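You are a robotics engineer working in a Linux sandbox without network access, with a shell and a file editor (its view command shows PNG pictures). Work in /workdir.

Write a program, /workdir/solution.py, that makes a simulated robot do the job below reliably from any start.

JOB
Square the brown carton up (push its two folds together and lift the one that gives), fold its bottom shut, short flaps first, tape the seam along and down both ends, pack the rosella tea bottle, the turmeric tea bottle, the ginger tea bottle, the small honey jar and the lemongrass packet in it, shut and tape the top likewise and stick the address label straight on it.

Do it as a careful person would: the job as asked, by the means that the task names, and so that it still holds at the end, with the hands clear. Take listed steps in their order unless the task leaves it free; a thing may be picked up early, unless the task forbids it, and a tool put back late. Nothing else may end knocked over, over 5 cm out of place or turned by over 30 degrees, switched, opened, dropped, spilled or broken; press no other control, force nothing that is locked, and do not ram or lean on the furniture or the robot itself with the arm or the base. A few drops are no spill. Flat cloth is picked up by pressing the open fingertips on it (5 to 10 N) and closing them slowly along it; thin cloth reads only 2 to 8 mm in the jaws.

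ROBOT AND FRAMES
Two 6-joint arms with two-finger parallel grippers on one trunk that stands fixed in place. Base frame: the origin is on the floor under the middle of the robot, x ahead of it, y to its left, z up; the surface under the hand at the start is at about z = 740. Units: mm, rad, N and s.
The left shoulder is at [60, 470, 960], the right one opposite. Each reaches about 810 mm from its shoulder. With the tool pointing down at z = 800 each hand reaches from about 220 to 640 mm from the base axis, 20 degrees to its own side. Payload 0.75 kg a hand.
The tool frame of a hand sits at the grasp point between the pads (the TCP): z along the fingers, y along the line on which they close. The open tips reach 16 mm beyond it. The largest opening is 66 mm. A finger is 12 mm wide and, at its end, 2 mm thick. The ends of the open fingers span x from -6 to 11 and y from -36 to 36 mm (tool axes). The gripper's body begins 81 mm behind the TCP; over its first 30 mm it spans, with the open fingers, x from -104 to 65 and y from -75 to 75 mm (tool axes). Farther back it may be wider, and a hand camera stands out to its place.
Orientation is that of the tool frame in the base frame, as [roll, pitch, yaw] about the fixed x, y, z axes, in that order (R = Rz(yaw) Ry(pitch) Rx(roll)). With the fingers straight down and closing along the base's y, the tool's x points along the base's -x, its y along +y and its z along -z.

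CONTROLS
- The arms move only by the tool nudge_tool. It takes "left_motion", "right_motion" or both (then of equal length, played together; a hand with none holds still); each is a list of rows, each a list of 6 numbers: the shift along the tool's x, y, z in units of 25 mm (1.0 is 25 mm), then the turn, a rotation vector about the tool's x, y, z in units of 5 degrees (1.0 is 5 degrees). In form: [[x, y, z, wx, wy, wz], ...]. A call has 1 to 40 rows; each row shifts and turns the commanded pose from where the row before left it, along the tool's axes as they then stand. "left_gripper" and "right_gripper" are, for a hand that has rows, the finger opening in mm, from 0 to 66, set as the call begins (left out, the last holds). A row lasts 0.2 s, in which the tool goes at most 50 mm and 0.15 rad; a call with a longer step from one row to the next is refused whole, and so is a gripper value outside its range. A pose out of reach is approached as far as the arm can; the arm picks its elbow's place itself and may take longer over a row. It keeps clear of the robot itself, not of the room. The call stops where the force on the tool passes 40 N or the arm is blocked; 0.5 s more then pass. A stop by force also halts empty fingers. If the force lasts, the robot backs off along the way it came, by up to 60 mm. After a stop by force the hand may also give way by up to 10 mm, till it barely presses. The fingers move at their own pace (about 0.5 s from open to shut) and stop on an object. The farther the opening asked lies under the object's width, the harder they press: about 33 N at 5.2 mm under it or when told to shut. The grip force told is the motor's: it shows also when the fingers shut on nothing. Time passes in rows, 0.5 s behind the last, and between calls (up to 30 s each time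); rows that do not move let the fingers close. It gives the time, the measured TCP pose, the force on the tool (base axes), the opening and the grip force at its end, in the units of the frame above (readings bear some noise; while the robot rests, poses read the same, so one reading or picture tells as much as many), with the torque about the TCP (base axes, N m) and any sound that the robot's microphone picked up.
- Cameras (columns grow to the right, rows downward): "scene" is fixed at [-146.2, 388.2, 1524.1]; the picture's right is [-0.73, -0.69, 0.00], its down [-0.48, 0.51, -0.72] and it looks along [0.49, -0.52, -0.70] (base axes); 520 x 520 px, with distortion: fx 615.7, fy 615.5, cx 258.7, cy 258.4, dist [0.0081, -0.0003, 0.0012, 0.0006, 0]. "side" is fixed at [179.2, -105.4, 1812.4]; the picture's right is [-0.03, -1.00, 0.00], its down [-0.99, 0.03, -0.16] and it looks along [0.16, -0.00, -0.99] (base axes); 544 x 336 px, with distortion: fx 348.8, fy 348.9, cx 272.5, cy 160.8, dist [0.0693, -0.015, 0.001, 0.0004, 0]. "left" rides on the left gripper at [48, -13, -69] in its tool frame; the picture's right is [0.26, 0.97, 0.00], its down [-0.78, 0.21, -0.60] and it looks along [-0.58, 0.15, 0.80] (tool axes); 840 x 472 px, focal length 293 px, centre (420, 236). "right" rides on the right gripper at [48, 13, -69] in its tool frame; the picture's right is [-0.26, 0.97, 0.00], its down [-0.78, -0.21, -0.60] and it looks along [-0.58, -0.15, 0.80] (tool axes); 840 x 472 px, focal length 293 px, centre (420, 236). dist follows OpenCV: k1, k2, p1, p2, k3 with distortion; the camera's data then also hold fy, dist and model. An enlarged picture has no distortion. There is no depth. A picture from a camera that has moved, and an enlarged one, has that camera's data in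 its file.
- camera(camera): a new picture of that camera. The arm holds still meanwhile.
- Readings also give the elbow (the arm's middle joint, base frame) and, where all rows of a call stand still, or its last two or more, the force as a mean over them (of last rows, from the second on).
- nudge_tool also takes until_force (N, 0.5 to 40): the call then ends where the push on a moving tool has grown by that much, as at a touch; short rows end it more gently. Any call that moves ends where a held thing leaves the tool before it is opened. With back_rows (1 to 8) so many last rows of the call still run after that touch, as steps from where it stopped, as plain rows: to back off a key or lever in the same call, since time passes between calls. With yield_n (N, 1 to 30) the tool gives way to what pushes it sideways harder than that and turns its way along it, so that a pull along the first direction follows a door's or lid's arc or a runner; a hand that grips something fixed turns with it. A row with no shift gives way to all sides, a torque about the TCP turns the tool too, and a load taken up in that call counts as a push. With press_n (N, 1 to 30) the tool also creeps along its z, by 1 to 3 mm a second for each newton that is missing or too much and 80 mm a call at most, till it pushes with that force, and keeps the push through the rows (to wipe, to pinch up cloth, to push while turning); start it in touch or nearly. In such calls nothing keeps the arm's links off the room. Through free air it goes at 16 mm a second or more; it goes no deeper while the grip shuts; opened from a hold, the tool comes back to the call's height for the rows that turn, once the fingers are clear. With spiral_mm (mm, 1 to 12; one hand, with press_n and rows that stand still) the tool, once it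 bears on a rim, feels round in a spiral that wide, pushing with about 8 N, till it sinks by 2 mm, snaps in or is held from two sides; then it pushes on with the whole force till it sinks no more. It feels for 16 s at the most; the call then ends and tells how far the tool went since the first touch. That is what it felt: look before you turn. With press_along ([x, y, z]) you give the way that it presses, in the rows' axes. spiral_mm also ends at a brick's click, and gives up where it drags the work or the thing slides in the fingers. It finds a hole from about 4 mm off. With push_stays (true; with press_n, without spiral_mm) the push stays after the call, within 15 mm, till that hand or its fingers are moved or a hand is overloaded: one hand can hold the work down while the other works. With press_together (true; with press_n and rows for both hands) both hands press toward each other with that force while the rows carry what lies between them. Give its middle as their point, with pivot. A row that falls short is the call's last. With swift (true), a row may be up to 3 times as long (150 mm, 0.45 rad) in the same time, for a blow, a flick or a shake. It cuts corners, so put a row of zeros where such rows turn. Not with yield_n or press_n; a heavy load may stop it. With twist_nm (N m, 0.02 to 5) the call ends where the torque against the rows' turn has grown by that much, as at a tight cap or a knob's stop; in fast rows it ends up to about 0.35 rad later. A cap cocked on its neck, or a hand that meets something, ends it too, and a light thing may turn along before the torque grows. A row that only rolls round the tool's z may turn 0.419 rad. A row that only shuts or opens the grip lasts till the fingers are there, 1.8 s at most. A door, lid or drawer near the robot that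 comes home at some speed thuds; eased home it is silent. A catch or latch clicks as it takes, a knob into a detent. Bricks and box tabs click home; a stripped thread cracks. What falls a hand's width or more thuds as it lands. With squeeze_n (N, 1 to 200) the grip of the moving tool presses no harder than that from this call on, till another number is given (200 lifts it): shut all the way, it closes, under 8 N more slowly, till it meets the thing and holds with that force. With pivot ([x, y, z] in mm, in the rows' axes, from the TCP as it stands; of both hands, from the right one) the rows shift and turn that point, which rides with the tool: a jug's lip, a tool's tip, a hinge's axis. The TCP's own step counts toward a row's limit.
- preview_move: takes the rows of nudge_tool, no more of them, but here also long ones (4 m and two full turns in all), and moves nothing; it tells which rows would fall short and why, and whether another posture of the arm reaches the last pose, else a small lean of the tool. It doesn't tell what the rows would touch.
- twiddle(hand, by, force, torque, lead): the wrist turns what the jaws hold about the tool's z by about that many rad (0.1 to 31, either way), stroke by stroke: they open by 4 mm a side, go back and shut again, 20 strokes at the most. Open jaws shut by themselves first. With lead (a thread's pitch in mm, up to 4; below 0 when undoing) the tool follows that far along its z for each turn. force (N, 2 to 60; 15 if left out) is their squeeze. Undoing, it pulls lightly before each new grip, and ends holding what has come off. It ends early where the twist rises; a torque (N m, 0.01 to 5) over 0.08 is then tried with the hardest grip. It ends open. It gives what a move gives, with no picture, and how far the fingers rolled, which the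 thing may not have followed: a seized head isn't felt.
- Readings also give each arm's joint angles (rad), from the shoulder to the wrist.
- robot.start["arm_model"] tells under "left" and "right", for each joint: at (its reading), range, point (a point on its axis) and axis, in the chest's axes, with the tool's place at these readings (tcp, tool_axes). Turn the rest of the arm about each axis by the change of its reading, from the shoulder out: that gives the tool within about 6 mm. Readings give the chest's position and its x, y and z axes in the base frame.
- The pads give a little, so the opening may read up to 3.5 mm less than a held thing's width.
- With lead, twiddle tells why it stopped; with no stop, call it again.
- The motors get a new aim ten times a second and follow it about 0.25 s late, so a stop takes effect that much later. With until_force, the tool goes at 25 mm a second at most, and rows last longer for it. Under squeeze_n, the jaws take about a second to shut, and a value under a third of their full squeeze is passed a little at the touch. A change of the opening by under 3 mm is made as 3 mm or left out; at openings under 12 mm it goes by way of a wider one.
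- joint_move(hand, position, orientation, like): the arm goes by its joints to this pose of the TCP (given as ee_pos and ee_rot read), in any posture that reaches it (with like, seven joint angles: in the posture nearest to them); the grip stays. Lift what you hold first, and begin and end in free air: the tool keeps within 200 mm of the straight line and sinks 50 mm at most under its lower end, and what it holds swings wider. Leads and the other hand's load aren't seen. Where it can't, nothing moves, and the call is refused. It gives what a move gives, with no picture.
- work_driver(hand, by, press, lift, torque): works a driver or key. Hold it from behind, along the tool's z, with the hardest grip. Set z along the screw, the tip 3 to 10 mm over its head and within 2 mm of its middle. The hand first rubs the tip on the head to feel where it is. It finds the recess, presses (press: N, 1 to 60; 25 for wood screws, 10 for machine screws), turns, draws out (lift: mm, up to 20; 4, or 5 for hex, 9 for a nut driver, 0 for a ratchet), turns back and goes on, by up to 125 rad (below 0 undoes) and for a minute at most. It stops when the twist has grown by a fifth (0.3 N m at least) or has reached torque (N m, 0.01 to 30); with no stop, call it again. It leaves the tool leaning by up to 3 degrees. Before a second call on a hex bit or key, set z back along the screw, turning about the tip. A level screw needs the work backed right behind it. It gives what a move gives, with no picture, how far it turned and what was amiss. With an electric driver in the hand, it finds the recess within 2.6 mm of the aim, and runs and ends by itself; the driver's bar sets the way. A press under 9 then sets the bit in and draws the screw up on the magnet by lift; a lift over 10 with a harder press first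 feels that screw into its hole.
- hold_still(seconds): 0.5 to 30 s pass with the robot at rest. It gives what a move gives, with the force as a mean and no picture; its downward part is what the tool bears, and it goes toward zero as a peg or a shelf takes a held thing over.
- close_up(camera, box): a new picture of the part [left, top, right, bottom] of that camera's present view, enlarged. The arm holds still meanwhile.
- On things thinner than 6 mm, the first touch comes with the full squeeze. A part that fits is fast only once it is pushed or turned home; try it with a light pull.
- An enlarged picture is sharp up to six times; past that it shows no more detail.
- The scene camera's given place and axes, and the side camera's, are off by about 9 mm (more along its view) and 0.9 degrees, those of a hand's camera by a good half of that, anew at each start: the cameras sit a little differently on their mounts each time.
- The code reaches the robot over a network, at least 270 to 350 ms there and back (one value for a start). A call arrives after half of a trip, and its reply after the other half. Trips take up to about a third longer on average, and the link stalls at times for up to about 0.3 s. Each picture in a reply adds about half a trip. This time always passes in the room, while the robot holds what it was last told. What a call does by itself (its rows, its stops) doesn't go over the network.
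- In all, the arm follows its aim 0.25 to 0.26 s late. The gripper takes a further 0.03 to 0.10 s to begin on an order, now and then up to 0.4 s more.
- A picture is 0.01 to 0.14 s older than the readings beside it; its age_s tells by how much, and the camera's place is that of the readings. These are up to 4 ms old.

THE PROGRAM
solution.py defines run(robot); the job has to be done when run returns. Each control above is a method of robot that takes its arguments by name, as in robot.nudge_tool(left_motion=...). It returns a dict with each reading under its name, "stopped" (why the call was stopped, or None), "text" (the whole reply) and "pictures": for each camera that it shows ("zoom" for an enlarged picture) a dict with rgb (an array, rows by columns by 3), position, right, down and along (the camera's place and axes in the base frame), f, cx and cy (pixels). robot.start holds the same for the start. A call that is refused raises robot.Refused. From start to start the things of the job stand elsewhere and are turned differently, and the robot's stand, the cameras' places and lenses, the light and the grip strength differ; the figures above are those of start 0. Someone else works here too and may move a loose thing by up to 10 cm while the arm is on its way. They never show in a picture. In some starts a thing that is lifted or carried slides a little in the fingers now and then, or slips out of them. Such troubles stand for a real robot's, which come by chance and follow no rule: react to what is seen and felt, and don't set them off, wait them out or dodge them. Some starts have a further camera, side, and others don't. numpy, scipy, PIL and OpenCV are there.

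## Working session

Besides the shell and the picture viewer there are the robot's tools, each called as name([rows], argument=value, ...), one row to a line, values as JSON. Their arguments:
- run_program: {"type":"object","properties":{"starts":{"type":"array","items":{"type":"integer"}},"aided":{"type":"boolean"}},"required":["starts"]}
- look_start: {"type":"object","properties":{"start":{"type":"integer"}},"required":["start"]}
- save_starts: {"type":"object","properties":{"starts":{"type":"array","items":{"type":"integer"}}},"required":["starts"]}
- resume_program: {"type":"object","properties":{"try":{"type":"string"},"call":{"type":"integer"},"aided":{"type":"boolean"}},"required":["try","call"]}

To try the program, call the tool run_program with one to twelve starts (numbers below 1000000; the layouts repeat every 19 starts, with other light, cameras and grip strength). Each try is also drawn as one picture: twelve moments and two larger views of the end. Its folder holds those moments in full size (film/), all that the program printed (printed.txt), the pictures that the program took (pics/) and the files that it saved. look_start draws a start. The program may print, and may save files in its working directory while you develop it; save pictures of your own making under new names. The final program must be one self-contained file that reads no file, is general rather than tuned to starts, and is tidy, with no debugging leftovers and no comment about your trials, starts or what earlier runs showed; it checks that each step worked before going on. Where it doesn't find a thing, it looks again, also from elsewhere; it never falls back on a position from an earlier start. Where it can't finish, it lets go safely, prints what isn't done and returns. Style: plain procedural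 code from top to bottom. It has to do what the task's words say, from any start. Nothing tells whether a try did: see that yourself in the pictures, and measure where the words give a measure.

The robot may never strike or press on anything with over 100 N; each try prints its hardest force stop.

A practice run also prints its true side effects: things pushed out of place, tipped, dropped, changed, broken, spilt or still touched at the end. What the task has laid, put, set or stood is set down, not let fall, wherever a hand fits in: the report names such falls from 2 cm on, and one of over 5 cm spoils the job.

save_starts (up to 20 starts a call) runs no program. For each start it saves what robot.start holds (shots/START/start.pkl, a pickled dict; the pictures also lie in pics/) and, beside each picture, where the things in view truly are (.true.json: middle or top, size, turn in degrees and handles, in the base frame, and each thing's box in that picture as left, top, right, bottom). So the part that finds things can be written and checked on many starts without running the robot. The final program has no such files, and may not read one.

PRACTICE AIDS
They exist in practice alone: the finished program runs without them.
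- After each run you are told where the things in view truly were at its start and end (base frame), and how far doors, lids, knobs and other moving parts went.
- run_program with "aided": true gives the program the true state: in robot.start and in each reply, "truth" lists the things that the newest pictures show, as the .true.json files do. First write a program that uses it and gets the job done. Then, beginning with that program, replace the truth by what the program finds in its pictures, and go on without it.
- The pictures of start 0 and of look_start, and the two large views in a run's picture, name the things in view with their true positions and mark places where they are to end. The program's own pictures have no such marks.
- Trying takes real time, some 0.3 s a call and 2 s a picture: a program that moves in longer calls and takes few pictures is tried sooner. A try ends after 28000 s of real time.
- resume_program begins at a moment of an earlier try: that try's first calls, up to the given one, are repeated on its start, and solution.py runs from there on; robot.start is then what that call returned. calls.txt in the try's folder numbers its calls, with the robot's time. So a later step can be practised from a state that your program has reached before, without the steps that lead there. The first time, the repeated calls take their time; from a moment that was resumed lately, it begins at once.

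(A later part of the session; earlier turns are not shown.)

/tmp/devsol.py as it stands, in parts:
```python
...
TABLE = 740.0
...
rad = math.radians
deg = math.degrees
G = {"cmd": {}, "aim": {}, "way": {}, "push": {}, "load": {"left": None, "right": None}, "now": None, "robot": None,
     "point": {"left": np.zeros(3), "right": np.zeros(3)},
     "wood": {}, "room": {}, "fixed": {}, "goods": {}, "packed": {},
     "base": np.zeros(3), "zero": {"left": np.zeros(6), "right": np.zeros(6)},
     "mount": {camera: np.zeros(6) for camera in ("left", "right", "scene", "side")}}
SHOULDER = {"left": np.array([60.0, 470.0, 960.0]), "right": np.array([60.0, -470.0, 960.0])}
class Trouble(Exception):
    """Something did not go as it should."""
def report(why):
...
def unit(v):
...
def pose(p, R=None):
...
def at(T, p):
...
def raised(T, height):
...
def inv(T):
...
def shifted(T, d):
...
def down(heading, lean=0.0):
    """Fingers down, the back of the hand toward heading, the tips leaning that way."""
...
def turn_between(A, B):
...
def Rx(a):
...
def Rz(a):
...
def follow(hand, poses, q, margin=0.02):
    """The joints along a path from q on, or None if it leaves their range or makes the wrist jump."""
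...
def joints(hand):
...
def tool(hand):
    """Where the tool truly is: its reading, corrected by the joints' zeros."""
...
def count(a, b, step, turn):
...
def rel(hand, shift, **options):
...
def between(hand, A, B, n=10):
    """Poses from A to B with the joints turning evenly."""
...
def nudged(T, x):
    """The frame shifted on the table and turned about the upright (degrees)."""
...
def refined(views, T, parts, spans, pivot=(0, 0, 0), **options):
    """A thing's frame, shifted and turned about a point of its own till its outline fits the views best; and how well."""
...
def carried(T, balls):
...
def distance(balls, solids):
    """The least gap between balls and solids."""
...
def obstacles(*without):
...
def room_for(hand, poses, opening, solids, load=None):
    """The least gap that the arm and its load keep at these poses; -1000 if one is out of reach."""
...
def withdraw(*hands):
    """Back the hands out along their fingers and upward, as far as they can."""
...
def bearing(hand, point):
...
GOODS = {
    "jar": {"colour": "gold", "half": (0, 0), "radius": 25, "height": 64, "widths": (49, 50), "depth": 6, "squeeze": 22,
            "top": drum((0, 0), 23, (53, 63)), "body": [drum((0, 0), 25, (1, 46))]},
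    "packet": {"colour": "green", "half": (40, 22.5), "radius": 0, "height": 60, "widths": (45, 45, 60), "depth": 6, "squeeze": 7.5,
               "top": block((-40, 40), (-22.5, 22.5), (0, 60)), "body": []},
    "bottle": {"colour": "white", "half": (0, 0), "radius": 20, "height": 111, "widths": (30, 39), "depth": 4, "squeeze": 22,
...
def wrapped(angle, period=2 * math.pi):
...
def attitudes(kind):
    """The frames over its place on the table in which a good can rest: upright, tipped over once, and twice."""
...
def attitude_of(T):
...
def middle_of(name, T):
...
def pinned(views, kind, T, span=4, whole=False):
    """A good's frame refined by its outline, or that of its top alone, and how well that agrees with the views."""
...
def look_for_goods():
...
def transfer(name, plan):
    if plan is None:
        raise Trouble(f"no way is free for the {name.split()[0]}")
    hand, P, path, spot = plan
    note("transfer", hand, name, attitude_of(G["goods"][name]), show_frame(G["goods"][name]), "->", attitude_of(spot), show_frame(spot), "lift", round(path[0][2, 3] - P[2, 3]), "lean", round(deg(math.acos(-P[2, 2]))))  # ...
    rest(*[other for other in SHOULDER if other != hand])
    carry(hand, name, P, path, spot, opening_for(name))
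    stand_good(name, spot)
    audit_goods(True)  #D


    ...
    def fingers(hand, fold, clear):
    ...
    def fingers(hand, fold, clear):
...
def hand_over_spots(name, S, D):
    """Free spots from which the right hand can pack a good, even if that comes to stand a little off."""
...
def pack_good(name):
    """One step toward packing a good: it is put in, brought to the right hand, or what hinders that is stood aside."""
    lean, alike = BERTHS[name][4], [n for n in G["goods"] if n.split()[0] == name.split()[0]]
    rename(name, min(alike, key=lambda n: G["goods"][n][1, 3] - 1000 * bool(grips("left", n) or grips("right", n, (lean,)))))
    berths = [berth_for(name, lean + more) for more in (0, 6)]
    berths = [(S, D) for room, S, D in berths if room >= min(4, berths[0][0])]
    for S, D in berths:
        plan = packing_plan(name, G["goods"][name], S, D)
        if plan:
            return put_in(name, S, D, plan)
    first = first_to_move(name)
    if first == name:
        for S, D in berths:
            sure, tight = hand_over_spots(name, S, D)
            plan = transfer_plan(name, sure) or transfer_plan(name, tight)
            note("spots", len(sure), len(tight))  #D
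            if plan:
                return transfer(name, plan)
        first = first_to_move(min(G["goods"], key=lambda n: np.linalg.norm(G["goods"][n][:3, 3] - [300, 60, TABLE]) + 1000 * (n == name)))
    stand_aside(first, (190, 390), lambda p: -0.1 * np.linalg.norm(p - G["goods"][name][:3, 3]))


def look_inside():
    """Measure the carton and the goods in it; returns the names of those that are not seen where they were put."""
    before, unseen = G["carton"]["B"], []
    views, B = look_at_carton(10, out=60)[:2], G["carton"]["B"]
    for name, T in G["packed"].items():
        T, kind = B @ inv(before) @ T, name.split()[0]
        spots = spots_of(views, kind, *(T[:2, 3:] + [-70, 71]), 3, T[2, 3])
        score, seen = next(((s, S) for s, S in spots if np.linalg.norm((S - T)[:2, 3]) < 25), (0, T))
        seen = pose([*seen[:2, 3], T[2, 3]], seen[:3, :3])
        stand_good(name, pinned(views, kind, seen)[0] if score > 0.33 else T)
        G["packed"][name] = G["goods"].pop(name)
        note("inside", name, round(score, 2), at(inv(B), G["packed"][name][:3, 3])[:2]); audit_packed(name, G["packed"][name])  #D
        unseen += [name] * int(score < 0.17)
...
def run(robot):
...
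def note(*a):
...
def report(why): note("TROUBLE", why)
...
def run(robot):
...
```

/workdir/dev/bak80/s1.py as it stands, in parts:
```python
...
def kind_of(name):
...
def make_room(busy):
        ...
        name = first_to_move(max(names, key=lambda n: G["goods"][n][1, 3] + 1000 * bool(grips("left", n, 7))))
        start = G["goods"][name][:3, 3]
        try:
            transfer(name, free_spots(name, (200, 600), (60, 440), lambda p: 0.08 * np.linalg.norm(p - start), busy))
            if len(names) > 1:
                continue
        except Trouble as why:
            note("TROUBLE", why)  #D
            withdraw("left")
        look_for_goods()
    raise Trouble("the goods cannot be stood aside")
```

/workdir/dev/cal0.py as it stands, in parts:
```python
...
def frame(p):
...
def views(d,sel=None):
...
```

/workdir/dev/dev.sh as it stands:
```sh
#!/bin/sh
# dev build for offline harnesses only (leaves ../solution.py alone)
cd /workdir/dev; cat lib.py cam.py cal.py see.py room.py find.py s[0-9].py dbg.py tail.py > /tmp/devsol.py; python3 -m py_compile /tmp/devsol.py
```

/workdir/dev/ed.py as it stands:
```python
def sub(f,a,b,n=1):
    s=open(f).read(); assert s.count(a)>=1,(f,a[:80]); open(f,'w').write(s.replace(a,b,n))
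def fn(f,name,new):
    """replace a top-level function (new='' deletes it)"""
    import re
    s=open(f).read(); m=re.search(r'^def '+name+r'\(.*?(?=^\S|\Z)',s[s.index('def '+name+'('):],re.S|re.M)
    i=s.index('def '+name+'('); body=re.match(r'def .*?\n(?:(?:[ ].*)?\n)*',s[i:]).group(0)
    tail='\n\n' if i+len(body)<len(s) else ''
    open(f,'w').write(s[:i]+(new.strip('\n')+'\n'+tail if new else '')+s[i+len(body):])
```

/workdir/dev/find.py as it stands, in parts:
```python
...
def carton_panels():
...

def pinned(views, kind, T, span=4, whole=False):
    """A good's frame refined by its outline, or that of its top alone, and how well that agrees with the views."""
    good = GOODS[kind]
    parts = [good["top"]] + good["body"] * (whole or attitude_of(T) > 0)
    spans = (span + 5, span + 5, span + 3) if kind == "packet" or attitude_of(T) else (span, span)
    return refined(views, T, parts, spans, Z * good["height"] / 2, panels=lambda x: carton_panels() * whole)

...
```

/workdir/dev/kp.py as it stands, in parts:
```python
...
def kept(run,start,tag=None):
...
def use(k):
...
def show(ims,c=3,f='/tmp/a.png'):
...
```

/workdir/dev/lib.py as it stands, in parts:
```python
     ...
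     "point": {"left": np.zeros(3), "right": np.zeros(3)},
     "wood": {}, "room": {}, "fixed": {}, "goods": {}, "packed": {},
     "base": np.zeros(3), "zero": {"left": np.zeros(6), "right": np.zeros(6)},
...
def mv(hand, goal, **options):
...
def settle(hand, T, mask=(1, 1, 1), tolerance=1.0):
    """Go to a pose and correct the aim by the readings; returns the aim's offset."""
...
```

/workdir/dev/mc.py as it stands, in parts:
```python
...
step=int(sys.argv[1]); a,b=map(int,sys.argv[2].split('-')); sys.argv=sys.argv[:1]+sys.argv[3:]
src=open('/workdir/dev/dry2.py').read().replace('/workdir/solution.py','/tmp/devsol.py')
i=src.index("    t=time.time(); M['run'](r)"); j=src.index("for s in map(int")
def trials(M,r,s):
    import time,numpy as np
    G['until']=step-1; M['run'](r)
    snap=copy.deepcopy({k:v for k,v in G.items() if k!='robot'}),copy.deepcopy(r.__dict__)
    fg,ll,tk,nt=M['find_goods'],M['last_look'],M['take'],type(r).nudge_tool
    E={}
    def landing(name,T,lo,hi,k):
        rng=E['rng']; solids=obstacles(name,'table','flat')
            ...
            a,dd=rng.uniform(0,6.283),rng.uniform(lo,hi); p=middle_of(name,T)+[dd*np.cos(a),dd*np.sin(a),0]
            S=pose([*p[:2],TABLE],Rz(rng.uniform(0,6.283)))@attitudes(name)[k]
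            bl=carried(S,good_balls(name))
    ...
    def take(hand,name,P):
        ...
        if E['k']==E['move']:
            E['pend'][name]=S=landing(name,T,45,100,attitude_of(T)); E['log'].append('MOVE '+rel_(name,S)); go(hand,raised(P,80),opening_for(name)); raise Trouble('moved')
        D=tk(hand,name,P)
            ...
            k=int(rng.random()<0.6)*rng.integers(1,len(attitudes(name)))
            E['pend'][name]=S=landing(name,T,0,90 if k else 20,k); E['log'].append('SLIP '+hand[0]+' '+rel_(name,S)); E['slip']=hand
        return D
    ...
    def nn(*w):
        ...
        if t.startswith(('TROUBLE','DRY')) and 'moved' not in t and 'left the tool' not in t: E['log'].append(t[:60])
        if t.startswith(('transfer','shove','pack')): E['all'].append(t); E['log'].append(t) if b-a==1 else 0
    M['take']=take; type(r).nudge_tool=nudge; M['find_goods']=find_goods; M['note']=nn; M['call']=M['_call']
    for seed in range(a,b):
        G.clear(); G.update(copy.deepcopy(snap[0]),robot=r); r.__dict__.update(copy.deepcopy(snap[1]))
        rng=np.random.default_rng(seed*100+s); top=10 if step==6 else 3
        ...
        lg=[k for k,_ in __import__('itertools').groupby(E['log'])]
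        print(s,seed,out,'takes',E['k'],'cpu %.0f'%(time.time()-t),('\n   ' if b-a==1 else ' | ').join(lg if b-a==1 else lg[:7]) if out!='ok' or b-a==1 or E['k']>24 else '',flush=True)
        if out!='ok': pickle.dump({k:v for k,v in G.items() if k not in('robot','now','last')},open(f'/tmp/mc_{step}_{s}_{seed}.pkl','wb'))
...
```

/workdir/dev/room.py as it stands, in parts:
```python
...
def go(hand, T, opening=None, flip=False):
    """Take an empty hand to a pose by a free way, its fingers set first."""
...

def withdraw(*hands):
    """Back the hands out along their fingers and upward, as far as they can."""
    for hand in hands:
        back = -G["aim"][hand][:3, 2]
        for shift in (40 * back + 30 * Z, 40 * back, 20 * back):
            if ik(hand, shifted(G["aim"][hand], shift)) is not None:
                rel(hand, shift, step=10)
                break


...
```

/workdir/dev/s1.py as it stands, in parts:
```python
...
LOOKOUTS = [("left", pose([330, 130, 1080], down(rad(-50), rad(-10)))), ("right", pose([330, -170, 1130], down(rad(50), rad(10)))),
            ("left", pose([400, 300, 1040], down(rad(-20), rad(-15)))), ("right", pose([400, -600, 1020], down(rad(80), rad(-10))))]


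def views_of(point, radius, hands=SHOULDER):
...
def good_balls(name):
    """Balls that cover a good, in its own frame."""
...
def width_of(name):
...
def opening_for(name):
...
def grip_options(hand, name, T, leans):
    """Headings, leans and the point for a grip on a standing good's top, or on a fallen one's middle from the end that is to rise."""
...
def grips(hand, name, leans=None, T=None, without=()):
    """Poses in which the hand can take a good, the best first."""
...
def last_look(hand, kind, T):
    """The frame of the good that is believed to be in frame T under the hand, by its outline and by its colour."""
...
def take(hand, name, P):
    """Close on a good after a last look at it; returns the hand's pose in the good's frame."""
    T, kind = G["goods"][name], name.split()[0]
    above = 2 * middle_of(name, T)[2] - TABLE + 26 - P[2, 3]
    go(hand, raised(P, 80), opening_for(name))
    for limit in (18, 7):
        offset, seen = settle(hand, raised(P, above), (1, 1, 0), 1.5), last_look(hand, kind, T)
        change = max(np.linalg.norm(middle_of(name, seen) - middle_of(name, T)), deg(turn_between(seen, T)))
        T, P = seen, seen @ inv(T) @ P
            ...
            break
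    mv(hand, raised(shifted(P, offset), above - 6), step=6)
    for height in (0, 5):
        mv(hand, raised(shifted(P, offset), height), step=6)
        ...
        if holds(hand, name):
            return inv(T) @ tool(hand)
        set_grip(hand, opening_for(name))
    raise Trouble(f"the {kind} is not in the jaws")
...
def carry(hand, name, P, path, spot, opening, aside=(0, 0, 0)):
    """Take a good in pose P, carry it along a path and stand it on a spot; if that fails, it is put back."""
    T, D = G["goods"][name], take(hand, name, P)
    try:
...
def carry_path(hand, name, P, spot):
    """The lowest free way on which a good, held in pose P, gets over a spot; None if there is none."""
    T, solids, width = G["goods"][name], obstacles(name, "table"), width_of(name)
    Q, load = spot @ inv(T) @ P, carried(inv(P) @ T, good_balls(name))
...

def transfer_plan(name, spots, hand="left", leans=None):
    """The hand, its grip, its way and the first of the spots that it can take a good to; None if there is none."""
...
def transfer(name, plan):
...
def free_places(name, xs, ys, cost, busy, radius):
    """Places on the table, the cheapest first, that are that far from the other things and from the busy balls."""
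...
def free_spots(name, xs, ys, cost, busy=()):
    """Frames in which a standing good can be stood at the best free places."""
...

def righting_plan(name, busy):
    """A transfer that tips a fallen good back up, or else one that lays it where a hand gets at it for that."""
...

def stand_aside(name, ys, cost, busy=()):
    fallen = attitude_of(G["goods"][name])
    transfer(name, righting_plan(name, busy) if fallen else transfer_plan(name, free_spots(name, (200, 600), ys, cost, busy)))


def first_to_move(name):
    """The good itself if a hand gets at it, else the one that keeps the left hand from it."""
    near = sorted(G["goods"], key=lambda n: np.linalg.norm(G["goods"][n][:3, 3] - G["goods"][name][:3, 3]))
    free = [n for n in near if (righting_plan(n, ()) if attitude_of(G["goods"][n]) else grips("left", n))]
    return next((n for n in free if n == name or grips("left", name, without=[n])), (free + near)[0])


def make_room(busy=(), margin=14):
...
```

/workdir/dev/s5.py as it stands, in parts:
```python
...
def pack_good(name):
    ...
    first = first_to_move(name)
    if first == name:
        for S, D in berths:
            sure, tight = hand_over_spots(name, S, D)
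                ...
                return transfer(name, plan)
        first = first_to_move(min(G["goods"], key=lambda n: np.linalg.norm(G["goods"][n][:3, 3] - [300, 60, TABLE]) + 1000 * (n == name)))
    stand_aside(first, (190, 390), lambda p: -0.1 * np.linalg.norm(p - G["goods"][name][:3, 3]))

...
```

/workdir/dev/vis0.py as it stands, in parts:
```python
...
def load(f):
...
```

```bash
cd /workdir/dev; cat > /tmp/p1.py <<'E'
import sys; sys.path.insert(0,'/workdir/dev')
from ed import *
fn('s1.py','grips','''def grips(hand, name, leans=None, T=None, without=(), askew=False):
    """Poses in which the hand can take a good, the best first; askew ones are turned and rolled off its faces."""
    T, solids, found = G["goods"][name] if T is None else T, obstacles(name, *without), []
    options, point = grip_options(hand, name, T, leans)
    skews = [(0, 0), (180, 0)] if is_column(name, T) else list(itertools.product((0, 20, -20), (0, 12, -12)))
    for (heading, lean), (turn, roll) in itertools.product(options, skews if askew else skews[:1]):
        P = pose(point + Z * abs(roll) / 5, Rz(heading + rad(turn)) @ Rx(rad(roll)) @ down(0, rad(lean)))
        room = room_for(hand, [raised(P, h) for h in (0, 20, 45, 80)], opening_for(name), solids)
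        if room > 4:
            twist = abs(wrapped(heading + rad(turn) - bearing(hand, point)))
            found.append((2 * twist + abs(lean) / 8 + (abs(wrapped(turn, 180)) + abs(roll)) / 4 - min(room, 18), P))
    return [P for _, P in sorted(found, key=lambda f: f[0])]


def is_column(name, T):
    return kind_of(name)["radius"] > 0 and attitude_of(T) == 0


def seated(name, T, P):
    """The frame into which a good turns from frame T as the jaws shut on it in pose P."""
    face = max(np.vstack([T[:3, :3].T, -T[:3, :3].T]), key=lambda axis: axis @ P[:3, 1])
    turn = Rot.from_quat([*np.cross(face, P[:3, 1]), 1 + face @ P[:3, 1]]).as_matrix()
    return T if is_column(name, T) else pose(P[:3, 3], turn) @ pose(-P[:3, 3]) @ T
''')
sub('s1.py','            return inv(T) @ tool(hand)\n','            return inv(seated(name, T, P)) @ tool(hand)\n')
sub('s1.py','T, D = G["goods"][name], take(hand, name, P)','T, D = seated(name, G["goods"][name], P), take(hand, name, P)')
sub('s1.py','T, solids, width = G["goods"][name], obstacles(name, "table"), width_of(name)','T, solids, width = seated(name, G["goods"][name], P), obstacles(name, "table"), width_of(name)')
fn('s1.py','transfer_plan','''def transfer_plan(name, spots, hands=("left",), leans=None, askew=False):
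    """A hand, its grip, its way and the first of the spots that it can take a good to; None if there is none."""
    for hand in hands:
        for P, spot in itertools.product(grips(hand, name, leans, askew=askew)[:12], spots):
            path = carry_path(hand, name, P, spot)
            if path:
                return hand, P, path, spot
    return None
''')
fn('s1.py','righting_plan','''def righting_plan(name, busy=(), askew=False):
    """A transfer that tips a fallen good back up, or else one that lays it where a hand gets at it for that."""
    T, k = G["goods"][name], attitude_of(G["goods"][name])
    for A, leans, radius in ((attitudes(name)[k - 1], None, 46), (attitudes(name)[k], LEANS, 60))[askew:]:
        places_ = free_places(name, (200, 600), (0, 390), lambda p: 0.08 * np.linalg.norm(p - T[:3, 3]), busy, radius)
        spots = [pose(p, Rz(rad(yaw))) @ A for p in places_[::1 + len(places_) // 16] for yaw in range(0, 360, 30)]
        plan = transfer_plan(name, [S for S in spots if not attitude_of(S) or len(grips("left", name, T=S)) > 1], SHOULDER, leans, askew)
        if plan:
            return plan
    return None
''')
fn('s1.py','stand_aside','''def stand_aside(name, ys, cost, busy=()):
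    if attitude_of(G["goods"][name]):
        return transfer(name, righting_plan(name, busy) or righting_plan(name, busy, True))
    spots = free_spots(name, (200, 600), ys, cost, busy)
    transfer(name, transfer_plan(name, spots) or transfer_plan(name, spots, SHOULDER, LEANS, True))
''')
fn('s1.py','first_to_move','''def first_to_move(name):
    """The good itself if a hand gets at it, else the one that keeps the left hand from it."""
    near = sorted(G["goods"], key=lambda n: np.linalg.norm(G["goods"][n][:3, 3] - G["goods"][name][:3, 3]))
    free = [n for n in near if (righting_plan(n) if attitude_of(G["goods"][n]) else grips("left", n))]
    helpful = [n for n in free if n == name or len(grips("left", name, without=[n])) > len(grips("left", name))]
    return (helpful or [n for n in near if n in free or any(grips(hand, n, LEANS, askew=True) for hand in SHOULDER)] or near)[0]
''')
sub('s1.py','''("right", pose([400, -600, 1020], down(rad(80), rad(-10))))]
''','''("right", pose([400, -600, 1020], down(rad(80), rad(-10))))]
LEANS = (0, 20, -20, 40, -40, 55, -55)
''')
sub('s5.py','''        first = first_to_move(min(G["goods"], key=lambda n: np.linalg.norm(G["goods"][n][:3, 3] - [300, 60, TABLE]) + 1000 * (n == name)))
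''','''        first = first_to_move(min(G["goods"], key=lambda n: 240 if n == name else np.linalg.norm(G["goods"][n][:2, 3] - [300, 60])))
''')
sub('s5.py','''    if first == name:
        for S, D in berths:''','''    if grips("left", name):
        for S, D in berths:''')
E
python3 /tmp/p1.py && ./mcs 6 0-4
```

```text
ok 48 fail 4 crash 0
2 2 FAIL  all be packed takes 26 cpu 14 MOVE packet att0 (447,27) B(208,-15) | SLIP l bottle 1 att1 (251,151) B(249,213) | SLIP l bottle 1 att0 (244,165) B(260,224)
3 0 FAIL  be stood aside takes 3 cpu 62 SLIP l jar att0 (453,89) B(268,2) | SLIP l jar att1 (489,145) B(333,-10) | no way is free for the jar
12 2 FAIL  be stood aside takes 22 cpu 27 MOVE jar att0 (504,317) B(498,41) | SLIP l bottle 1 att1 (574,-61) B(174,-166) | SLIP l bottle 3 att1 (261,130) B(233,196)
12 3 FAIL  be stood aside takes 22 cpu 27 MOVE jar att0 (397,222) B(370,104) | SLIP l bottle 1 att1 (588,13) B(248,-151) | SLIP l bottle 3 att1 (362,369) B(494,192)
```

```bash
cd /workdir/dev; python3 - <<'E'
s=open('mc.py').read()
s=s.replace("""    G['until']=step-1; M['run'](r)
    snap=copy.deepcopy({k:v for k,v in G.items() if k!='robot'}),copy.deepcopy(r.__dict__)
""","""    f=f'/tmp/snap_{step}_{s}.pkl'
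    if not os.path.exists(f):
        G['until']=step-1; M['run'](r); pickle.dump(({k:v for k,v in G.items() if k!='robot'},r.__dict__),open(f,'wb'))
    snap=pickle.load(open(f,'rb'))
""")
open('mc.py','w').write(s)
E
cat > top.py <<'E'
def top(extra=()):
    im=np.full((420,560,3),235,np.uint8); px=lambda p:np.c_[(450-p[:,1])*0.7,(760-p[:,0])*0.7].astype(np.int32)
    for n,ss in G['room'].items():
        if n in('table','inside'): continue
        for F,h,r in ss:
            c=at(inv(F),np.array(list(itertools.product(*[(-x,x) for x in h])))); hull=cv2.convexHull(px(c))
            col=(200,60,60) if n.split()[0] in GOODS else (90,90,90)
            cv2.polylines(im,[hull],True,col,max(1,int(1.4*r)))
            if n in G['goods']: cv2.putText(im,n[0]+n[-1],tuple(map(int,hull.mean(0)[0]-[8,-4])),0,0.4,(0,0,0))
    for b in extra: cv2.circle(im,tuple(map(int,px(b[None])[0])),int(b[3]*0.7),(0,0,255))
    return im
E
cat > /tmp/m2.py <<'E'
exec(open('/workdir/dev/kp.py').read()); exec(open('/workdir/dev/top.py').read())
ims=[]
for a in sys.argv[1:]:
    G.update(pickle.load(open(f'/tmp/mc_{a}.pkl','rb'))); ims.append(top())
    for n,T in G['goods'].items():
        if attitude_of(T) or not grips('left',n):
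            print(a,n,attitude_of(T),middle_of(n,T).round(),'grips',[len(grips(h,n,*k)) for h in SHOULDER for k in ((),(LEANS,),(LEANS,None,(),True),(LEANS,None,('feeder','label'),True))],'places',len(free_places(n,(200,600),(0,390),lambda p:0,(),60)))
show(ims,2)
E
python3 /tmp/m2.py 6_2_2 6_3_0 6_12_2 6_12_3
```

```text
6_2_2 packet 0 [447.  27. 770.] grips [0, 0, 0, 50, 0, 0, 0, 0] places 313
6_3_0 jar 1 [489. 145. 765.] grips [0, 0, 13, 71, 0, 0, 0, 0] places 109
6_12_2 bottle 1 1 [574. -61. 760.] grips [0, 0, 0, 0, 0, 0, 0, 0] places 290
6_12_3 bottle 1 1 [588.  13. 760.] grips [0, 0, 0, 13, 0, 0, 0, 0] places 290
```

View /tmp/a.png

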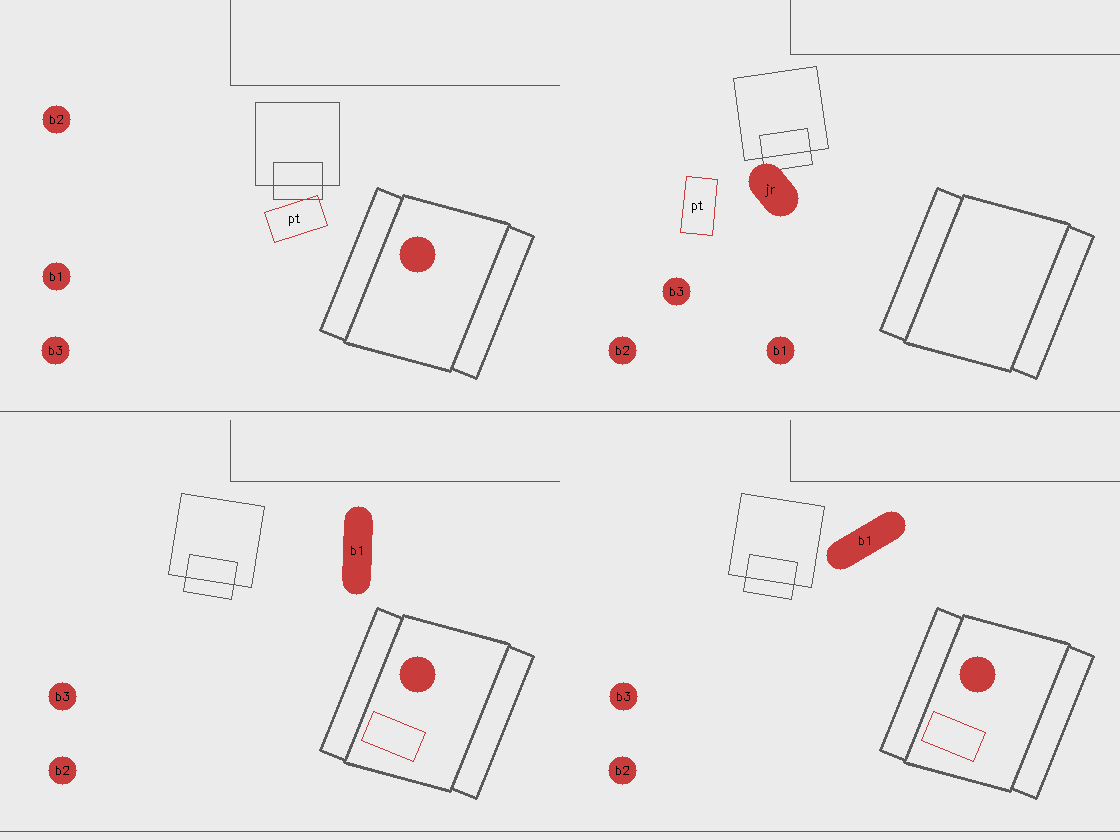

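```bash
cd /workdir/dev; cat > /tmp/p2.py <<'E'
import sys; sys.path.insert(0,'/workdir/dev')
from ed import *
fn('s1.py','grips','''def grips(hand, name, leans=None, T=None, without=(), askew=False):
    """Poses in which the hand can take a good, the best first; askew ones are turned, rolled or set off its middle."""
    T, solids, found = G["goods"][name] if T is None else T, obstacles(name, *without), []
    options, point = grip_options(hand, name, T, leans)
    skews = [(0, 0, 0), (180, 0, 0)] if is_column(name, T) else list(itertools.product((0, 20, -20), (0, 12, -12), (0, 18, -18)))
    for (heading, lean), (turn, roll, off) in itertools.product(options, skews if askew else skews[:1]):
        P = pose(point, Rz(heading)) @ pose([off, 0, abs(roll) / 5], Rz(rad(turn)) @ Rx(rad(roll)) @ down(0, rad(lean)))
        room = room_for(hand, [raised(P, h) for h in (0, 20, 45, 80)], opening_for(name), solids)
        if room > 4:
            twist, skew = abs(wrapped(heading + rad(turn) - bearing(hand, point))), np.abs([wrapped(turn, 180), roll, off]).sum()
            found.append((2 * twist + abs(lean) / 8 + skew / 4 - min(room, 18), P))
    return [P for _, P in sorted(found, key=lambda f: f[0])]
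''')
fn('s1.py','carry_path','''def carry_path(hand, name, P, spot, out):
    """The lowest free way on which a good, held in pose P and first drawn that far out sideways, gets over a spot; or None."""
    T, solids, width = seated(name, G["goods"][name], P), obstacles(name, "table"), width_of(name)
    Q, load = spot @ inv(T) @ P, carried(inv(P) @ T, good_balls(name))
    if room_for(hand, [raised(Q, h) for h in (0, 20, 45, 80)], opening_for(name), obstacles(name)) < 6:
        return None
    need = min(15, room_for(hand, [P], width, solids, load) - 2, room_for(hand, [Q], width, solids, load) - 2)
    A = shifted(P, out * unit((Q - P)[:3, 3] * [1, 1, 0] + 1e-6))
    first = [raised(P, 9), raised(A, 9)] if out else []
    for lift in (30, 90, 135):
        path = between(hand, raised(A, lift), raised(Q, lift), 12)
        if (room_for(hand, first + [raised(A, lift / 2)] + path + [raised(Q, lift / 2)], width, solids, load) > need
                and room_for(hand, path, width, G["room"]["table"], load) > 10):
            return first + path
    return None
''')
sub('s1.py','path = carry_path(hand, name, P, spot)\n','path = carry_path(hand, name, P, spot, 0) or askew and carry_path(hand, name, P, spot, 45)\n')
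E
python3 /tmp/p2.py && ./mcs 6 0-4
```

```text
ok 49 fail 4 crash 0
2 2 FAIL  all be packed takes 26 cpu 17 MOVE packet att0 (447,27) B(208,-15) | SLIP l bottle 1 att1 (251,151) B(249,213) | SLIP l bottle 1 att0 (244,165) B(260,224)
3 0 FAIL  be stood aside takes 2 cpu 53 SLIP l jar att0 (453,89) B(268,2) | SLIP l jar att1 (489,145) B(333,-10) | no way is free for the jar
12 2 FAIL  be stood aside takes 22 cpu 27 MOVE jar att0 (504,317) B(498,41) | SLIP l bottle 1 att1 (574,-61) B(174,-166) | SLIP l bottle 3 att1 (261,130) B(233,196)
12 3 FAIL  be stood aside takes 22 cpu 27 MOVE jar att0 (397,222) B(370,104) | SLIP l bottle 1 att1 (588,13) B(248,-151) | SLIP l bottle 3 att1 (362,369) B(494,192)
```

```bash
cd /workdir/dev; python3 /tmp/m2.py 6_2_2 6_3_0 6_12_3; cat > /tmp/m3.py <<'E'
exec(open('/workdir/dev/kp.py').read())
G.update(pickle.load(open('/tmp/mc_6_3_0.pkl','rb')))
name='jar'
for P in grips('left',name,LEANS,askew=True)[:12]:
    T=seated(name,G['goods'][name],P); load=carried(inv(P)@T,good_balls(name)); sol=obstacles(name,'table')
    print([round(room_for('left',[shifted(P,d)],50,sol,load)) for d in ([0,0,0],[0,0,9],[-45,0,9],[-45,0,30],[-45,0,90],[0,0,30])], round(deg(turn_between(T,G['goods'][name]))))
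import cProfile,pstats
cProfile.run("print(righting_plan(name,(),True) is not None)",'/tmp/prof'); pstats.Stats('/tmp/prof').sort_stats('cumtime').print_stats(14)
T=G['goods'][name]; A=attitudes(name)[1]
pl=free_places(name, (200, 600), (0, 390), lambda p: 0.08 * np.linalg.norm(p - T[:3, 3]), (), 60); print(np.array(pl[::1+len(pl)//16])[:,:2].tolist())
E
python3 /tmp/m3.py | grep -v "^$" | cut -c1-200; grep " ok" /tmp/mc.txt | awk '{print $7}' | sort -n | tr '\n' ' '
```

```text
6_2_2 packet 0 [447.  27. 770.] grips [0, 0, 0, 155, 0, 0, 0, 1] places 313
6_3_0 jar 1 [489. 145. 765.] grips [0, 0, 2, 82, 0, 0, 0, 0] places 70
6_12_3 bottle 1 1 [588.  13. 760.] grips [0, 0, 0, 34, 0, 0, 0, 0] places 290
[6, 6, -25, -25, -5, 0] 23
[6, 6, -25, -25, -5, 0] 23
False
Mon Jan  4 07:50:11 2027    /tmp/prof
         1942106 function calls in 2.112 seconds
   Ordered by: cumulative time
   List reduced from 157 to 14 due to restriction <14>
   ncalls  tottime  percall  cumtime  percall filename:lineno(function)
        1    0.000    0.000    2.112    2.112 {built-in method builtins.exec}
        1    0.000    0.000    2.112    2.112 <string>:1(<module>)
        1    0.001    0.001    2.112    2.112 s1:303(righting_plan)
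     2168    0.022    0.000    1.750    0.001 room:63(room_for)
        1    0.000    0.000    1.416    1.416 s1:264(transfer_plan)
      170    0.017    0.000    1.061    0.006 s1:119(grips)
      124    0.004    0.000    1.017    0.008 s1:247(carry_path)
     6232    0.028    0.000    0.712    0.000 room:36(arm_balls)
     1690    0.192    0.000    0.669    0.000 room:42(distance)
    26251    0.433    0.000    0.433    0.000 {method 'reduce' of 'numpy.ufunc' objects}
    10352    0.023    0.000    0.305    0.000 room:55(posture)
     2716    0.001    0.000    0.293    0.000 {method 'max' of 'numpy.ndarray' objects}
     8416    0.122    0.000    0.242    0.000 lib:104(fk)
[[425.0, 30.0], [350.0, 45.0], [455.0, 15.0], [380.0, 45.0], [395.0, 45.0], [455.0, 30.0], [485.0, 0.0], [410.0, 0.0], [410.0, 60.0], [470.0, 30.0], [575.0, 330.0], [350.0, 15.0], [335.0, 75.0], [530.
8 9 9 9 9 10 10 10 10 10 11 11 11 12 12 12 12 13 13 13 13 13 13 14 14 14 14 14 15 15 15 15 15 15 16 16 16 17 18 18 18 18 20 20 21 22 24 32 38 
```

```bash
cd /workdir/dev; cat > /tmp/m4.py <<'E'
import glob,pickle,numpy as np,re
for d in sorted(glob.glob('/workdir/runs/0[78][0-9]_*')):
    try: L=open(d+'/log.txt').read()
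    except: continue
    if 'not where it was' not in L: continue
    R=pickle.load(open(d+'/rec.pkl','rb')); last={}
    for r in R:
        rp=r['reply']
        for t in rp.get('truth',[]):
            n=t['name']
            if not n.endswith(('bottle','jar','packet','gun','brown carton')): continue
            c=np.array(t['centre'],float)
            if n in last and r['n']-last[n][2]<=3:
                dd=np.linalg.norm((c-last[n][0])[:2])
                gaps=[rp.get(h+'_grasp_force',0) for h in('left','right')]
                if dd>25 and abs(c[2]-last[n][0][2])<2 and max(gaps)<2: print(d[-12:],r['n'],n,round(dd),'yaw',last[n][1],t['yaw'],c.round())
            last[n]=(c,t.get('yaw'),r['n'])
E
timeout 500 python3 /tmp/m4.py | head -40
```

```text
s/079_start0 131 brown carton 34 yaw -90.0 -91.0 [ 341. -149.  742.]
/079_start12 625 lemongrass packet 59 yaw -118.0 -118.0 [316. 129. 770.]
/079_start14 110 brown carton 26 yaw -90.0 -92.0 [337. -73. 742.]
/079_start14 483 small honey jar 47 yaw 88.0 92.0 [316. 146. 772.]
s/079_start5 82 small honey jar 82 yaw 112.0 111.0 [244. -50. 772.]
s/079_start8 134 brown carton 58 yaw -82.0 -87.0 [ 332. -198.  743.]
s/079_start8 534 small honey jar 72 yaw 35.0 25.0 [475. 242. 772.]
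/080_start12 111 brown carton 41 yaw -78.0 -84.0 [ 323. -108.  742.]
/080_start12 123 brown carton 35 yaw -84.0 -86.0 [ 358. -111.  742.]
s/080_start4 82 small honey jar 72 yaw 95.0 95.0 [392. 120. 772.]Traceback (most recent call last):
  File "/tmp/m4.py", line 6, in <module>
    R=pickle.load(open(d+'/rec.pkl','rb')); last={}
                  ~~~~^^^^^^^^^^^^^^^^^^^
FileNotFoundError: [Errno 2] No such file or directory: '/workdir/runs/081_start15/rec.pkl'
```

```bash
cd /workdir/dev; cat > /tmp/p3.py <<'E'
import sys,re; sys.path.insert(0,'/workdir/dev')
from ed import *
s=open('s1.py').read(); i=s.index('def stand_aside')
s=s[:i]+'''def aside_plan(name, ys, cost, busy, askew):
    if attitude_of(G["goods"][name]):
        return righting_plan(name, busy, askew)
    spots = free_spots(name, (200, 600), ys, cost, busy)
    return transfer_plan(name, spots, SHOULDER, LEANS, True) if askew else transfer_plan(name, spots)


def stand_aside(wanted, ys, cost, busy=()):
    """Stand a good up or aside; where no hand gets at it, one that hinders this is taken away from it first."""
    start, chances = G["goods"][wanted][:3, 3], len(grips("left", wanted))
    others = sorted(G["goods"], key=lambda n: np.linalg.norm(G["goods"][n][:3, 3] - start))[1:]
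    hindering = [n for n in others if len(grips("left", wanted, without=[n])) > chances]
    for names, askew in (([wanted] + hindering, False), ([wanted], True), (others, False), (others, True)):
        for name in names:
            plan = aside_plan(name, ys, cost if name == wanted else lambda p: -0.08 * np.linalg.norm(p - start), busy, askew)
            if plan and np.abs(plan[3] - G["goods"][name]).max() > 0.3:
                note("ASKEW") if askew else 0  #D
                return transfer(name, plan)
    raise Trouble(f"no way is free for the {wanted.split()[0]}")


def make_room(busy=(), margin=14):
    """Stand fallen goods up, and those that are in the way of the coming moves aside."""
    for _ in range(16):
        names = [n for n, T in G["goods"].items() if attitude_of(T) or (len(busy) and distance(busy, G["room"][n]) < margin)]
        if not names:
            return
        name = max(names, key=lambda n: G["goods"][n][1, 3] + 1000 * bool(grips("left", n)))
        try:
            stand_aside(name, (60, 390), lambda p: 0.08 * np.linalg.norm(p - G["goods"][name][:3, 3]), busy)
            if len(names) > 1:
                continue
        except Trouble as why:
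            report(why)
            withdraw(*[hand for hand in SHOULDER if tool(hand)[2, 3] < 960])
        look_for_goods()
    raise Trouble("the goods cannot be stood aside")
'''
open('s1.py','w').write(s)
sub('s1.py','''    if plan is None:
        raise Trouble(f"no way is free for the {name.split()[0]}")
''','')
sub('s1.py','def righting_plan(name, busy=(), askew=False):','def righting_plan(name, busy, askew):')
s=open('s5.py').read(); i=s.index('    first = first_to_move(name)'); j=s.index('def look_inside')
s=s[:i]+'''    start = G["goods"][name][:3, 3]
    if grips("left", name):
        for S, D in berths:
            sure, tight = hand_over_spots(name, S, D)
            plan = transfer_plan(name, sure) or transfer_plan(name, tight)
            note("spots", len(sure), len(tight))  #D
            if plan:
                return transfer(name, plan)
        name = min(G["goods"], key=lambda n: 240 if n == name else np.linalg.norm(G["goods"][n][:2, 3] - [300, 60]))
    stand_aside(name, (190, 390), lambda p: -0.1 * np.linalg.norm(p - start))


'''+s[j:]
open('s5.py','w').write(s)
s=open('mc.py').read()
s=s.replace("def landing(name,T,lo,hi,k):","def landing(name,T,lo,hi,k,turn=180):").replace("S=pose([*p[:2],TABLE],Rz(rng.uniform(0,6.283)))@attitudes(name)[k]","S=pose([*p[:2],TABLE],Rz(rng.uniform(0,6.283)))@attitudes(name)[k] if k!=attitude_of(T) else nudged(T,[dd*np.cos(a),dd*np.sin(a),rng.uniform(-turn,turn)])").replace("45,100,attitude_of(T))","45,100,attitude_of(T),15)").replace("90 if k else 20,k)","80 if k else 20,k,40)").replace("('transfer','shove','pack')","('transfer','ASKEW','pack')").replace("'takes',E['k'],","'takes',E['k'],'askew',E['all'].count('ASKEW'),")
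open('mc.py','w').write(s)
E
python3 /tmp/p3.py; grep -n "first_to_move" *.py | head -3
sed "s#/workdir/solution.py#'+os.environ.get('SOL','/workdir/solution.py')+'#" -i dry2.py; sed -i "s#.replace('/workdir/solution.py','/tmp/devsol.py')#; import os; os.environ['SOL']='/tmp/devsol.py'#" mc.py; grep -n "SOL" dry2.py mc.py | cut -c1-150
./dev.sh; (cd bak103; cat lib.py cam.py cal.py see.py room.py find.py s[0-9].py ../dbg.py ../tail.py > /tmp/oldsol.py)
(SOL=/tmp/oldsol.py ./dry2.py $(seq 0 18) > /tmp/dryOld.txt 2>&1 & SOL=/tmp/devsol.py ./dry2.py 00 $(seq 1 18) > /tmp/dryNew.txt 2>&1; wait); diff <(grep "^transfer\|^##\|TROUB\|FAIL\|CRASH\|DRY\|ASKEW" /tmp/dryOld.txt | sed 's/cpu.*//') <(grep "^transfer\|^##\|TROUB\|FAIL\|CRASH\|DRY\|ASKEW" /tmp/dryNew.txt| sed 's/cpu.*//') | cut -c1-120 | head -50
```

```text
dry2.py:9:    M={}; exec(compile(open(''+os.environ.get('SOL','/workdir/solution.py')+'').read(),'solution.py','exec'),M); globals().update({k:v for k
mc.py:5:src=open('/workdir/dev/dry2.py').read(); import os; os.environ['SOL']='/tmp/devsol.py'
```

```bash
cd /workdir/dev; grep -c "^transfer" /tmp/dryOld.txt /tmp/dryNew.txt; grep -c "^##" /tmp/dryNew.txt; grep "TROUB\|FAIL\|CRASH\|DRY" /tmp/dryNew.txt | head -5; sed -i 's/timeout 570/timeout 3000/g' mcs; (./mcs 6 0-8 > /tmp/r6.txt; cp /tmp/mc.txt /tmp/mc6.txt; ./mcs 1 0-6 > /tmp/r1.txt; cp /tmp/mc.txt /tmp/mc1.txt; cat /tmp/r6.txt /tmp/r1.txt)
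```

```text
/tmp/dryOld.txt:133
/tmp/dryNew.txt:133
19
Still running in the background as job /tmp/bash_jobs.1000/fd66f808b940 (pid 3721).
```

```bash
cd /workdir/dev; cat > /tmp/m5.py <<'E'
exec(open('/workdir/dev/kp.py').read())
import re
for f in sorted(glob.glob('/workdir/runs/08[1-6]_*/log.txt')):
    if not re.search(r'transfer \w+ (jar|packet|bottle \d) [12] ',open(f).read()): continue
    run,start=map(int,re.findall(r'(\d+)_start(\d+)',f)[0])
    try: K=kept(run,start,'last')
    except Exception: continue
    for k in K:
        kind=k['tag'].split()[1]
        fallen=[n for n,T in k['G']['goods'].items() if n.startswith(kind) and attitude_of(T)]
        if not fallen: continue
        try: vs=use(k)
        except Exception as e: print(run,start,'nopics'); continue
        T=G['goods'][fallen[0]]; t=[t for n,t in k['truth'].items() if n.endswith(kind)]
        t=min(t,key=lambda t:np.linalg.norm(t['centre']-middle_of(kind,T)))
        print(run,start,kind,'before',middle_of(kind,T)-t['centre'])
        for sub in (vs,vs[-1:]):
            S,e=pinned(sub,kind,T,7); print('   ',len(sub),round(e,2),middle_of(kind,S)-t['centre'],round(deg(turn_between(S,T)),1), 'displaced:',[round(float(pinned(sub,kind,shifted(T,d),7)[1]),2) for d in ([30,0,0],[-30,0,0],[0,30,0],[0,-30,0],[45,45,0])])
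E
python3 /tmp/m5.py
```

```text
82 10 jar before [0.98 0.47 0.  ]
    3 0.6 [0.86 1.21 0.  ] 0.1 displaced: [0.37, 0.46, 0.36, 0.41, 0.21]
    1 0.57 [-1.64  3.51  0.  ] 1.7 displaced: [0.42, 0.34, 0.36, 0.37, 0.25]
82 10 jar before [1.05 0.72 0.  ]
    3 0.67 [1.11 0.75 0.  ] 0.7 displaced: [0.39, 0.37, 0.5, 0.51, 0.25]
    1 0.66 [1.41 2.97 0.  ] 2.6 displaced: [0.46, 0.34, 0.46, 0.45, 0.29]
```

```bash
cd /workdir/dev; cat > /tmp/p4.py <<'E'
import sys,re; sys.path.insert(0,'/workdir/dev')
from ed import *
fn('find.py','pinned','''def pinned(views, kind, T, span=4, whole=False):
    """A good's frame refined by its outline, or that of a standing one's top alone, and how well that agrees with the views."""
    good, whole = GOODS[kind], whole or attitude_of(T) > 0
    spans = (span + 5, span + 5, span + 3) if kind == "packet" or attitude_of(T) else (span, span)
    return refined(views, T, [good["top"]] + good["body"] * whole, spans, Z * good["height"] / 2, panels=lambda x: carton_panels() * whole)
''')
sub('s1.py','''    """Close on a good after a last look at it; returns the hand's pose in the good's frame."""
    T, kind = G["goods"][name], name.split()[0]
''','''    """Close on a good after a last look at it; returns the hand's pose in the good's frame.

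    Where that look has missed it and the search after it has found it at the same place, the search is believed."""
    T, kind = G["goods"][name], name.split()[0]
    believed = math.dist(G["missed"], middle_of(name, T)) < 5
    G["missed"] = middle_of(name, T) * (not believed)
''')
sub('s1.py','''        offset, seen = settle(hand, raised(P, above), (1, 1, 0), 1.5), last_look(hand, kind, T)
''','''        offset, seen = settle(hand, raised(P, above), (1, 1, 0), 1.5), T if believed else last_look(hand, kind, T)
''')
sub('s1.py','''    mv(hand, raised(shifted(P, offset), above - 6), step=6)
''','''    G["missed"] = np.zeros(3)
    mv(hand, raised(shifted(P, offset), above - 6), step=6)
''')
sub('lib.py','"goods": {}, "packed": {},','"goods": {}, "packed": {}, "missed": np.zeros(3),')
E
cat /tmp/r6.txt
```

```text
(no output)
```

```bash
cd /workdir/dev; cat /tmp/r6.txt; wc -l /tmp/mcA.txt /tmp/mcB.txt; grep -h " FAIL\|CRASH" /tmp/mcA.txt /tmp/mcB.txt | cut -c1-240; tail -5 ../runs/103_start113/calls.txt | cut -c1-150; grep -n "stopped\|force" ../runs/103_start113/calls.txt | head -5 | cut -c1-200; ls ../runs/103_start113/pics | grep png | sort -n | awk -F_ '$1>540 && $1<900' | tr '\n' ' ' | sed 's/.png//g'
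```

```text
ok 142 fail 10 crash 0
1 2 FAIL  all be packed takes 8 askew 0 cpu 33 SLIP r jar att1 (360,130) B(260,132) | MOVE packet att0 (499,96) B(280,-10) | no way is free for the packet
1 4 FAIL  be stood aside takes 10 askew 0 cpu 40 SLIP l packet att1 (474,57) B(235,-1) | MOVE packet att1 (518,-23) B(177,-72) | SLIP l bottle 3 att1 (456,222) B(381,77) | no way is free for the packet
3 4 FAIL  be stood aside takes 8 askew 0 cpu 43 SLIP l jar att1 (494,60) B(256,-46) | SLIP l bottle 2 att0 (402,162) B(316,77) | MOVE bottle 3 att0 (337,218) B(344,158) | no way is free for the jar
4 3 FAIL the left hand cannot reach [466. 195. 918.] takes 9 askew 0 cpu 7 SLIP l bottle 2 att1 (443,108) B(281,19) | MOVE bottle 2 att1 (464,145) B(323,13) | SLIP l bottle 2 att1 (454,184) B(355,37)
4 5 FAIL  be stood aside takes 5 askew 0 cpu 51 SLIP l jar att1 (365,-22) B(132,43) | no way is free for the jar
9 5 FAIL  all be packed takes 11 askew 0 cpu 35 SLIP r packet att0 (353,65) B(208,87) | SLIP l packet att1 (381,118) B(268,80) | MOVE packet att0 (299,-13) B(116,107) | no way is free for the packet
12 2 FAIL  be stood aside takes 11 askew 0 cpu 42 MOVE jar att0 (504,317) B(498,41) | SLIP l bottle 1 att1 (574,-52) B(182,-163) | SLIP l bottle 3 att1 (263,130) B(235,194) | no way is free for the bottle
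12 3 FAIL  be stood aside takes 8 askew 0 cpu 47 MOVE jar att0 (397,222) B(370,104) | SLIP l bottle 1 att1 (587,13) B(247,-150) | no way is free for the bottle
17 2 FAIL  all be packed takes 13 askew 0 cpu 19 MOVE bottle 2 att0 (310,-16) B(117,96) | SLIP r bottle 2 att0 (298,67) B(190,138) | SLIP r bottle 2 att1 (353,50) B(194,81) | no way is free for the bottle
18 0 FAIL  all be packed takes 11 askew 0 cpu 19 SLIP l packet att2 (493,152) B(341,-12) | SLIP l packet att0 (491,152) B(340,-9) | MOVE bottle 2 att0 (312,-30) B(105,89) | no way is free for the bottle
 10 /tmp/mcA.txt
  9 /tmp/mcB.txt
 19 total
1264 2242.5 s nudge_tool
1265 2244.7 s joint_move
1266 2246.3 s nudge_tool
1267 2248.6 s nudge_tool
1268 2250.0 s joint_move
542_right 543_zoom 544_zoom 573_right 576_right 577_zoom 578_zoom 581_right 584_right 585_zoom 586_zoom 601_right 604_right 605_zoom 606_zoom 608_zoom 609_zoom 610_left 612_right 617_left 625_right 628_right 629_zoom 630_zoom 635_zoom 636_zoom 637_left 638_right 643_left 650_zoom 651_zoom 652_left 669_zoom 670_zoom 671_left 672_right 678_left 685_zoom 686_zoom 687_left 704_zoom 705_zoom 706_left 707_right 714_right 719_right 722_right 723_zoom 724_zoom 726_zoom 727_zoom 728_left 729_right 734_left 740_zoom 741_zoom 742_left 757_zoom 758_zoom 759_left 760_right 764_left 771_zoom 772_zoom 773_left 790_zoom 791_zoom 792_left 793_right 797_left 803_zoom 804_zoom 805_left 822_zoom 823_zoom 824_left 825_right 829_left 835_zoom 836_zoom 837_left 850_zoom 851_zoom 852_left 853_right 857_left 863_zoom 864_zoom 865_left 879_zoom 880_zoom 881_left 882_right 886_left 892_zoom 893_zoom 894_left 
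```

```bash
cd /workdir/dev; python3 /tmp/p4.py; cat > /tmp/p5.py <<'E'
import sys,re; sys.path.insert(0,'/workdir/dev')
from ed import *
sub('s1.py','''def grips(hand,''','''def approach(hand, name, P, solids, askew):
    """The room that the open hand has on its way into pose P, and whence it comes: from above, or else along its fingers."""
    for way in (Z, -P[:3, 2])[:1 + askew]:
        room = room_for(hand, [shifted(P, way * d) for d in (0, 20, 45, 80)], opening_for(name), solids)
        if room > 4:
            break
    return room, way


def grips(hand,''')
sub('s1.py','''        room = room_for(hand, [raised(P, h) for h in (0, 20, 45, 80)], opening_for(name), solids)
        if room > 4:
            twist''','''        room, _ = approach(hand, name, P, solids, askew)
        if room > 4:
            twist''')
sub('s1.py','''    above = 2 * middle_of(name, T)[2] - TABLE + 26 - P[2, 3]
    go(hand, raised(P, 80), opening_for(name))
''','''    above, (_, way) = 2 * middle_of(name, T)[2] - TABLE + 26 - P[2, 3], approach(hand, name, P, obstacles(name), True)
    go(hand, shifted(P, 80 * way), opening_for(name))
''')
sub('s1.py','settle(hand, raised(P, above), (1, 1, 0), 1.5)','settle(hand, shifted(P, above * way), (1, 1, 0), 1.5)')
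sub('s1.py','mv(hand, raised(shifted(P, offset), above - 6), step=6)','mv(hand, shifted(P, offset + (above - 6) * way), step=6)')
sub('s1.py','if room_for(hand, [raised(Q, h) for h in (0, 20, 45, 80)], opening_for(name), obstacles(name)) < 6:','if approach(hand, name, Q, obstacles(name), False)[0] < 6:')
sub('s1.py','LEANS = (0, 20, -20, 40, -40, 55, -55)','LEANS = (0, 20, -20, 40, -40, 55, -55, 70)')
fn('room.py','withdraw','''def withdraw(*hands):
    """Back the hands out along their fingers and upward, as far as they can."""
    for hand in hands:
        back = -G["aim"][hand][:3, 2]
        for shift in (40 * back + 30 * Z, 40 * back, 20 * back):
            if follow(hand, [shifted(G["aim"][hand], shift * t) for t in np.linspace(0, 1, 8)], joints(hand)) is not None:
                rel(hand, shift, step=10)
                break
''')
s=open('mc.py').read(); s=s.replace("G.clear(); G.update(copy.deepcopy(snap[0]),robot=r)","G.clear(); G.update(copy.deepcopy(snap[0]),robot=r,missed=np.zeros(3))"); open('mc.py','w').write(s)
E
python3 /tmp/p5.py; cat /tmp/r1.txt; cat /tmp/mcA.txt /tmp/mcB.txt | grep -c " ok"; grep -h " FAIL\|CRASH" /tmp/mcA.txt /tmp/mcB.txt | cut -c1-240; python3 /tmp/m2.py 6_1_2 6_3_4 6_4_5 6_9_5 6_17_2 6_18_0
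```

```text
18
6_1_2 packet 0 [499.  96. 770.] grips [0, 0, 7, 203, 0, 0, 0, 0] places 168
6_3_4 jar 1 [494.  60. 765.] grips [0, 0, 4, 141, 0, 0, 0, 0] places 218
6_4_5 jar 1 [365. -22. 765.] grips [0, 0, 3, 3, 0, 0, 0, 0] places 248
6_9_5 packet 0 [299. -13. 770.] grips [0, 0, 0, 0, 0, 0, 0, 0] places 252
6_17_2 bottle 3 0 [310. -16. 796.] grips [0, 0, 34, 34, 0, 0, 0, 0] places 389
6_18_0 bottle 3 0 [312. -30. 796.] grips [0, 0, 10, 10, 0, 0, 0, 0] places 450
```

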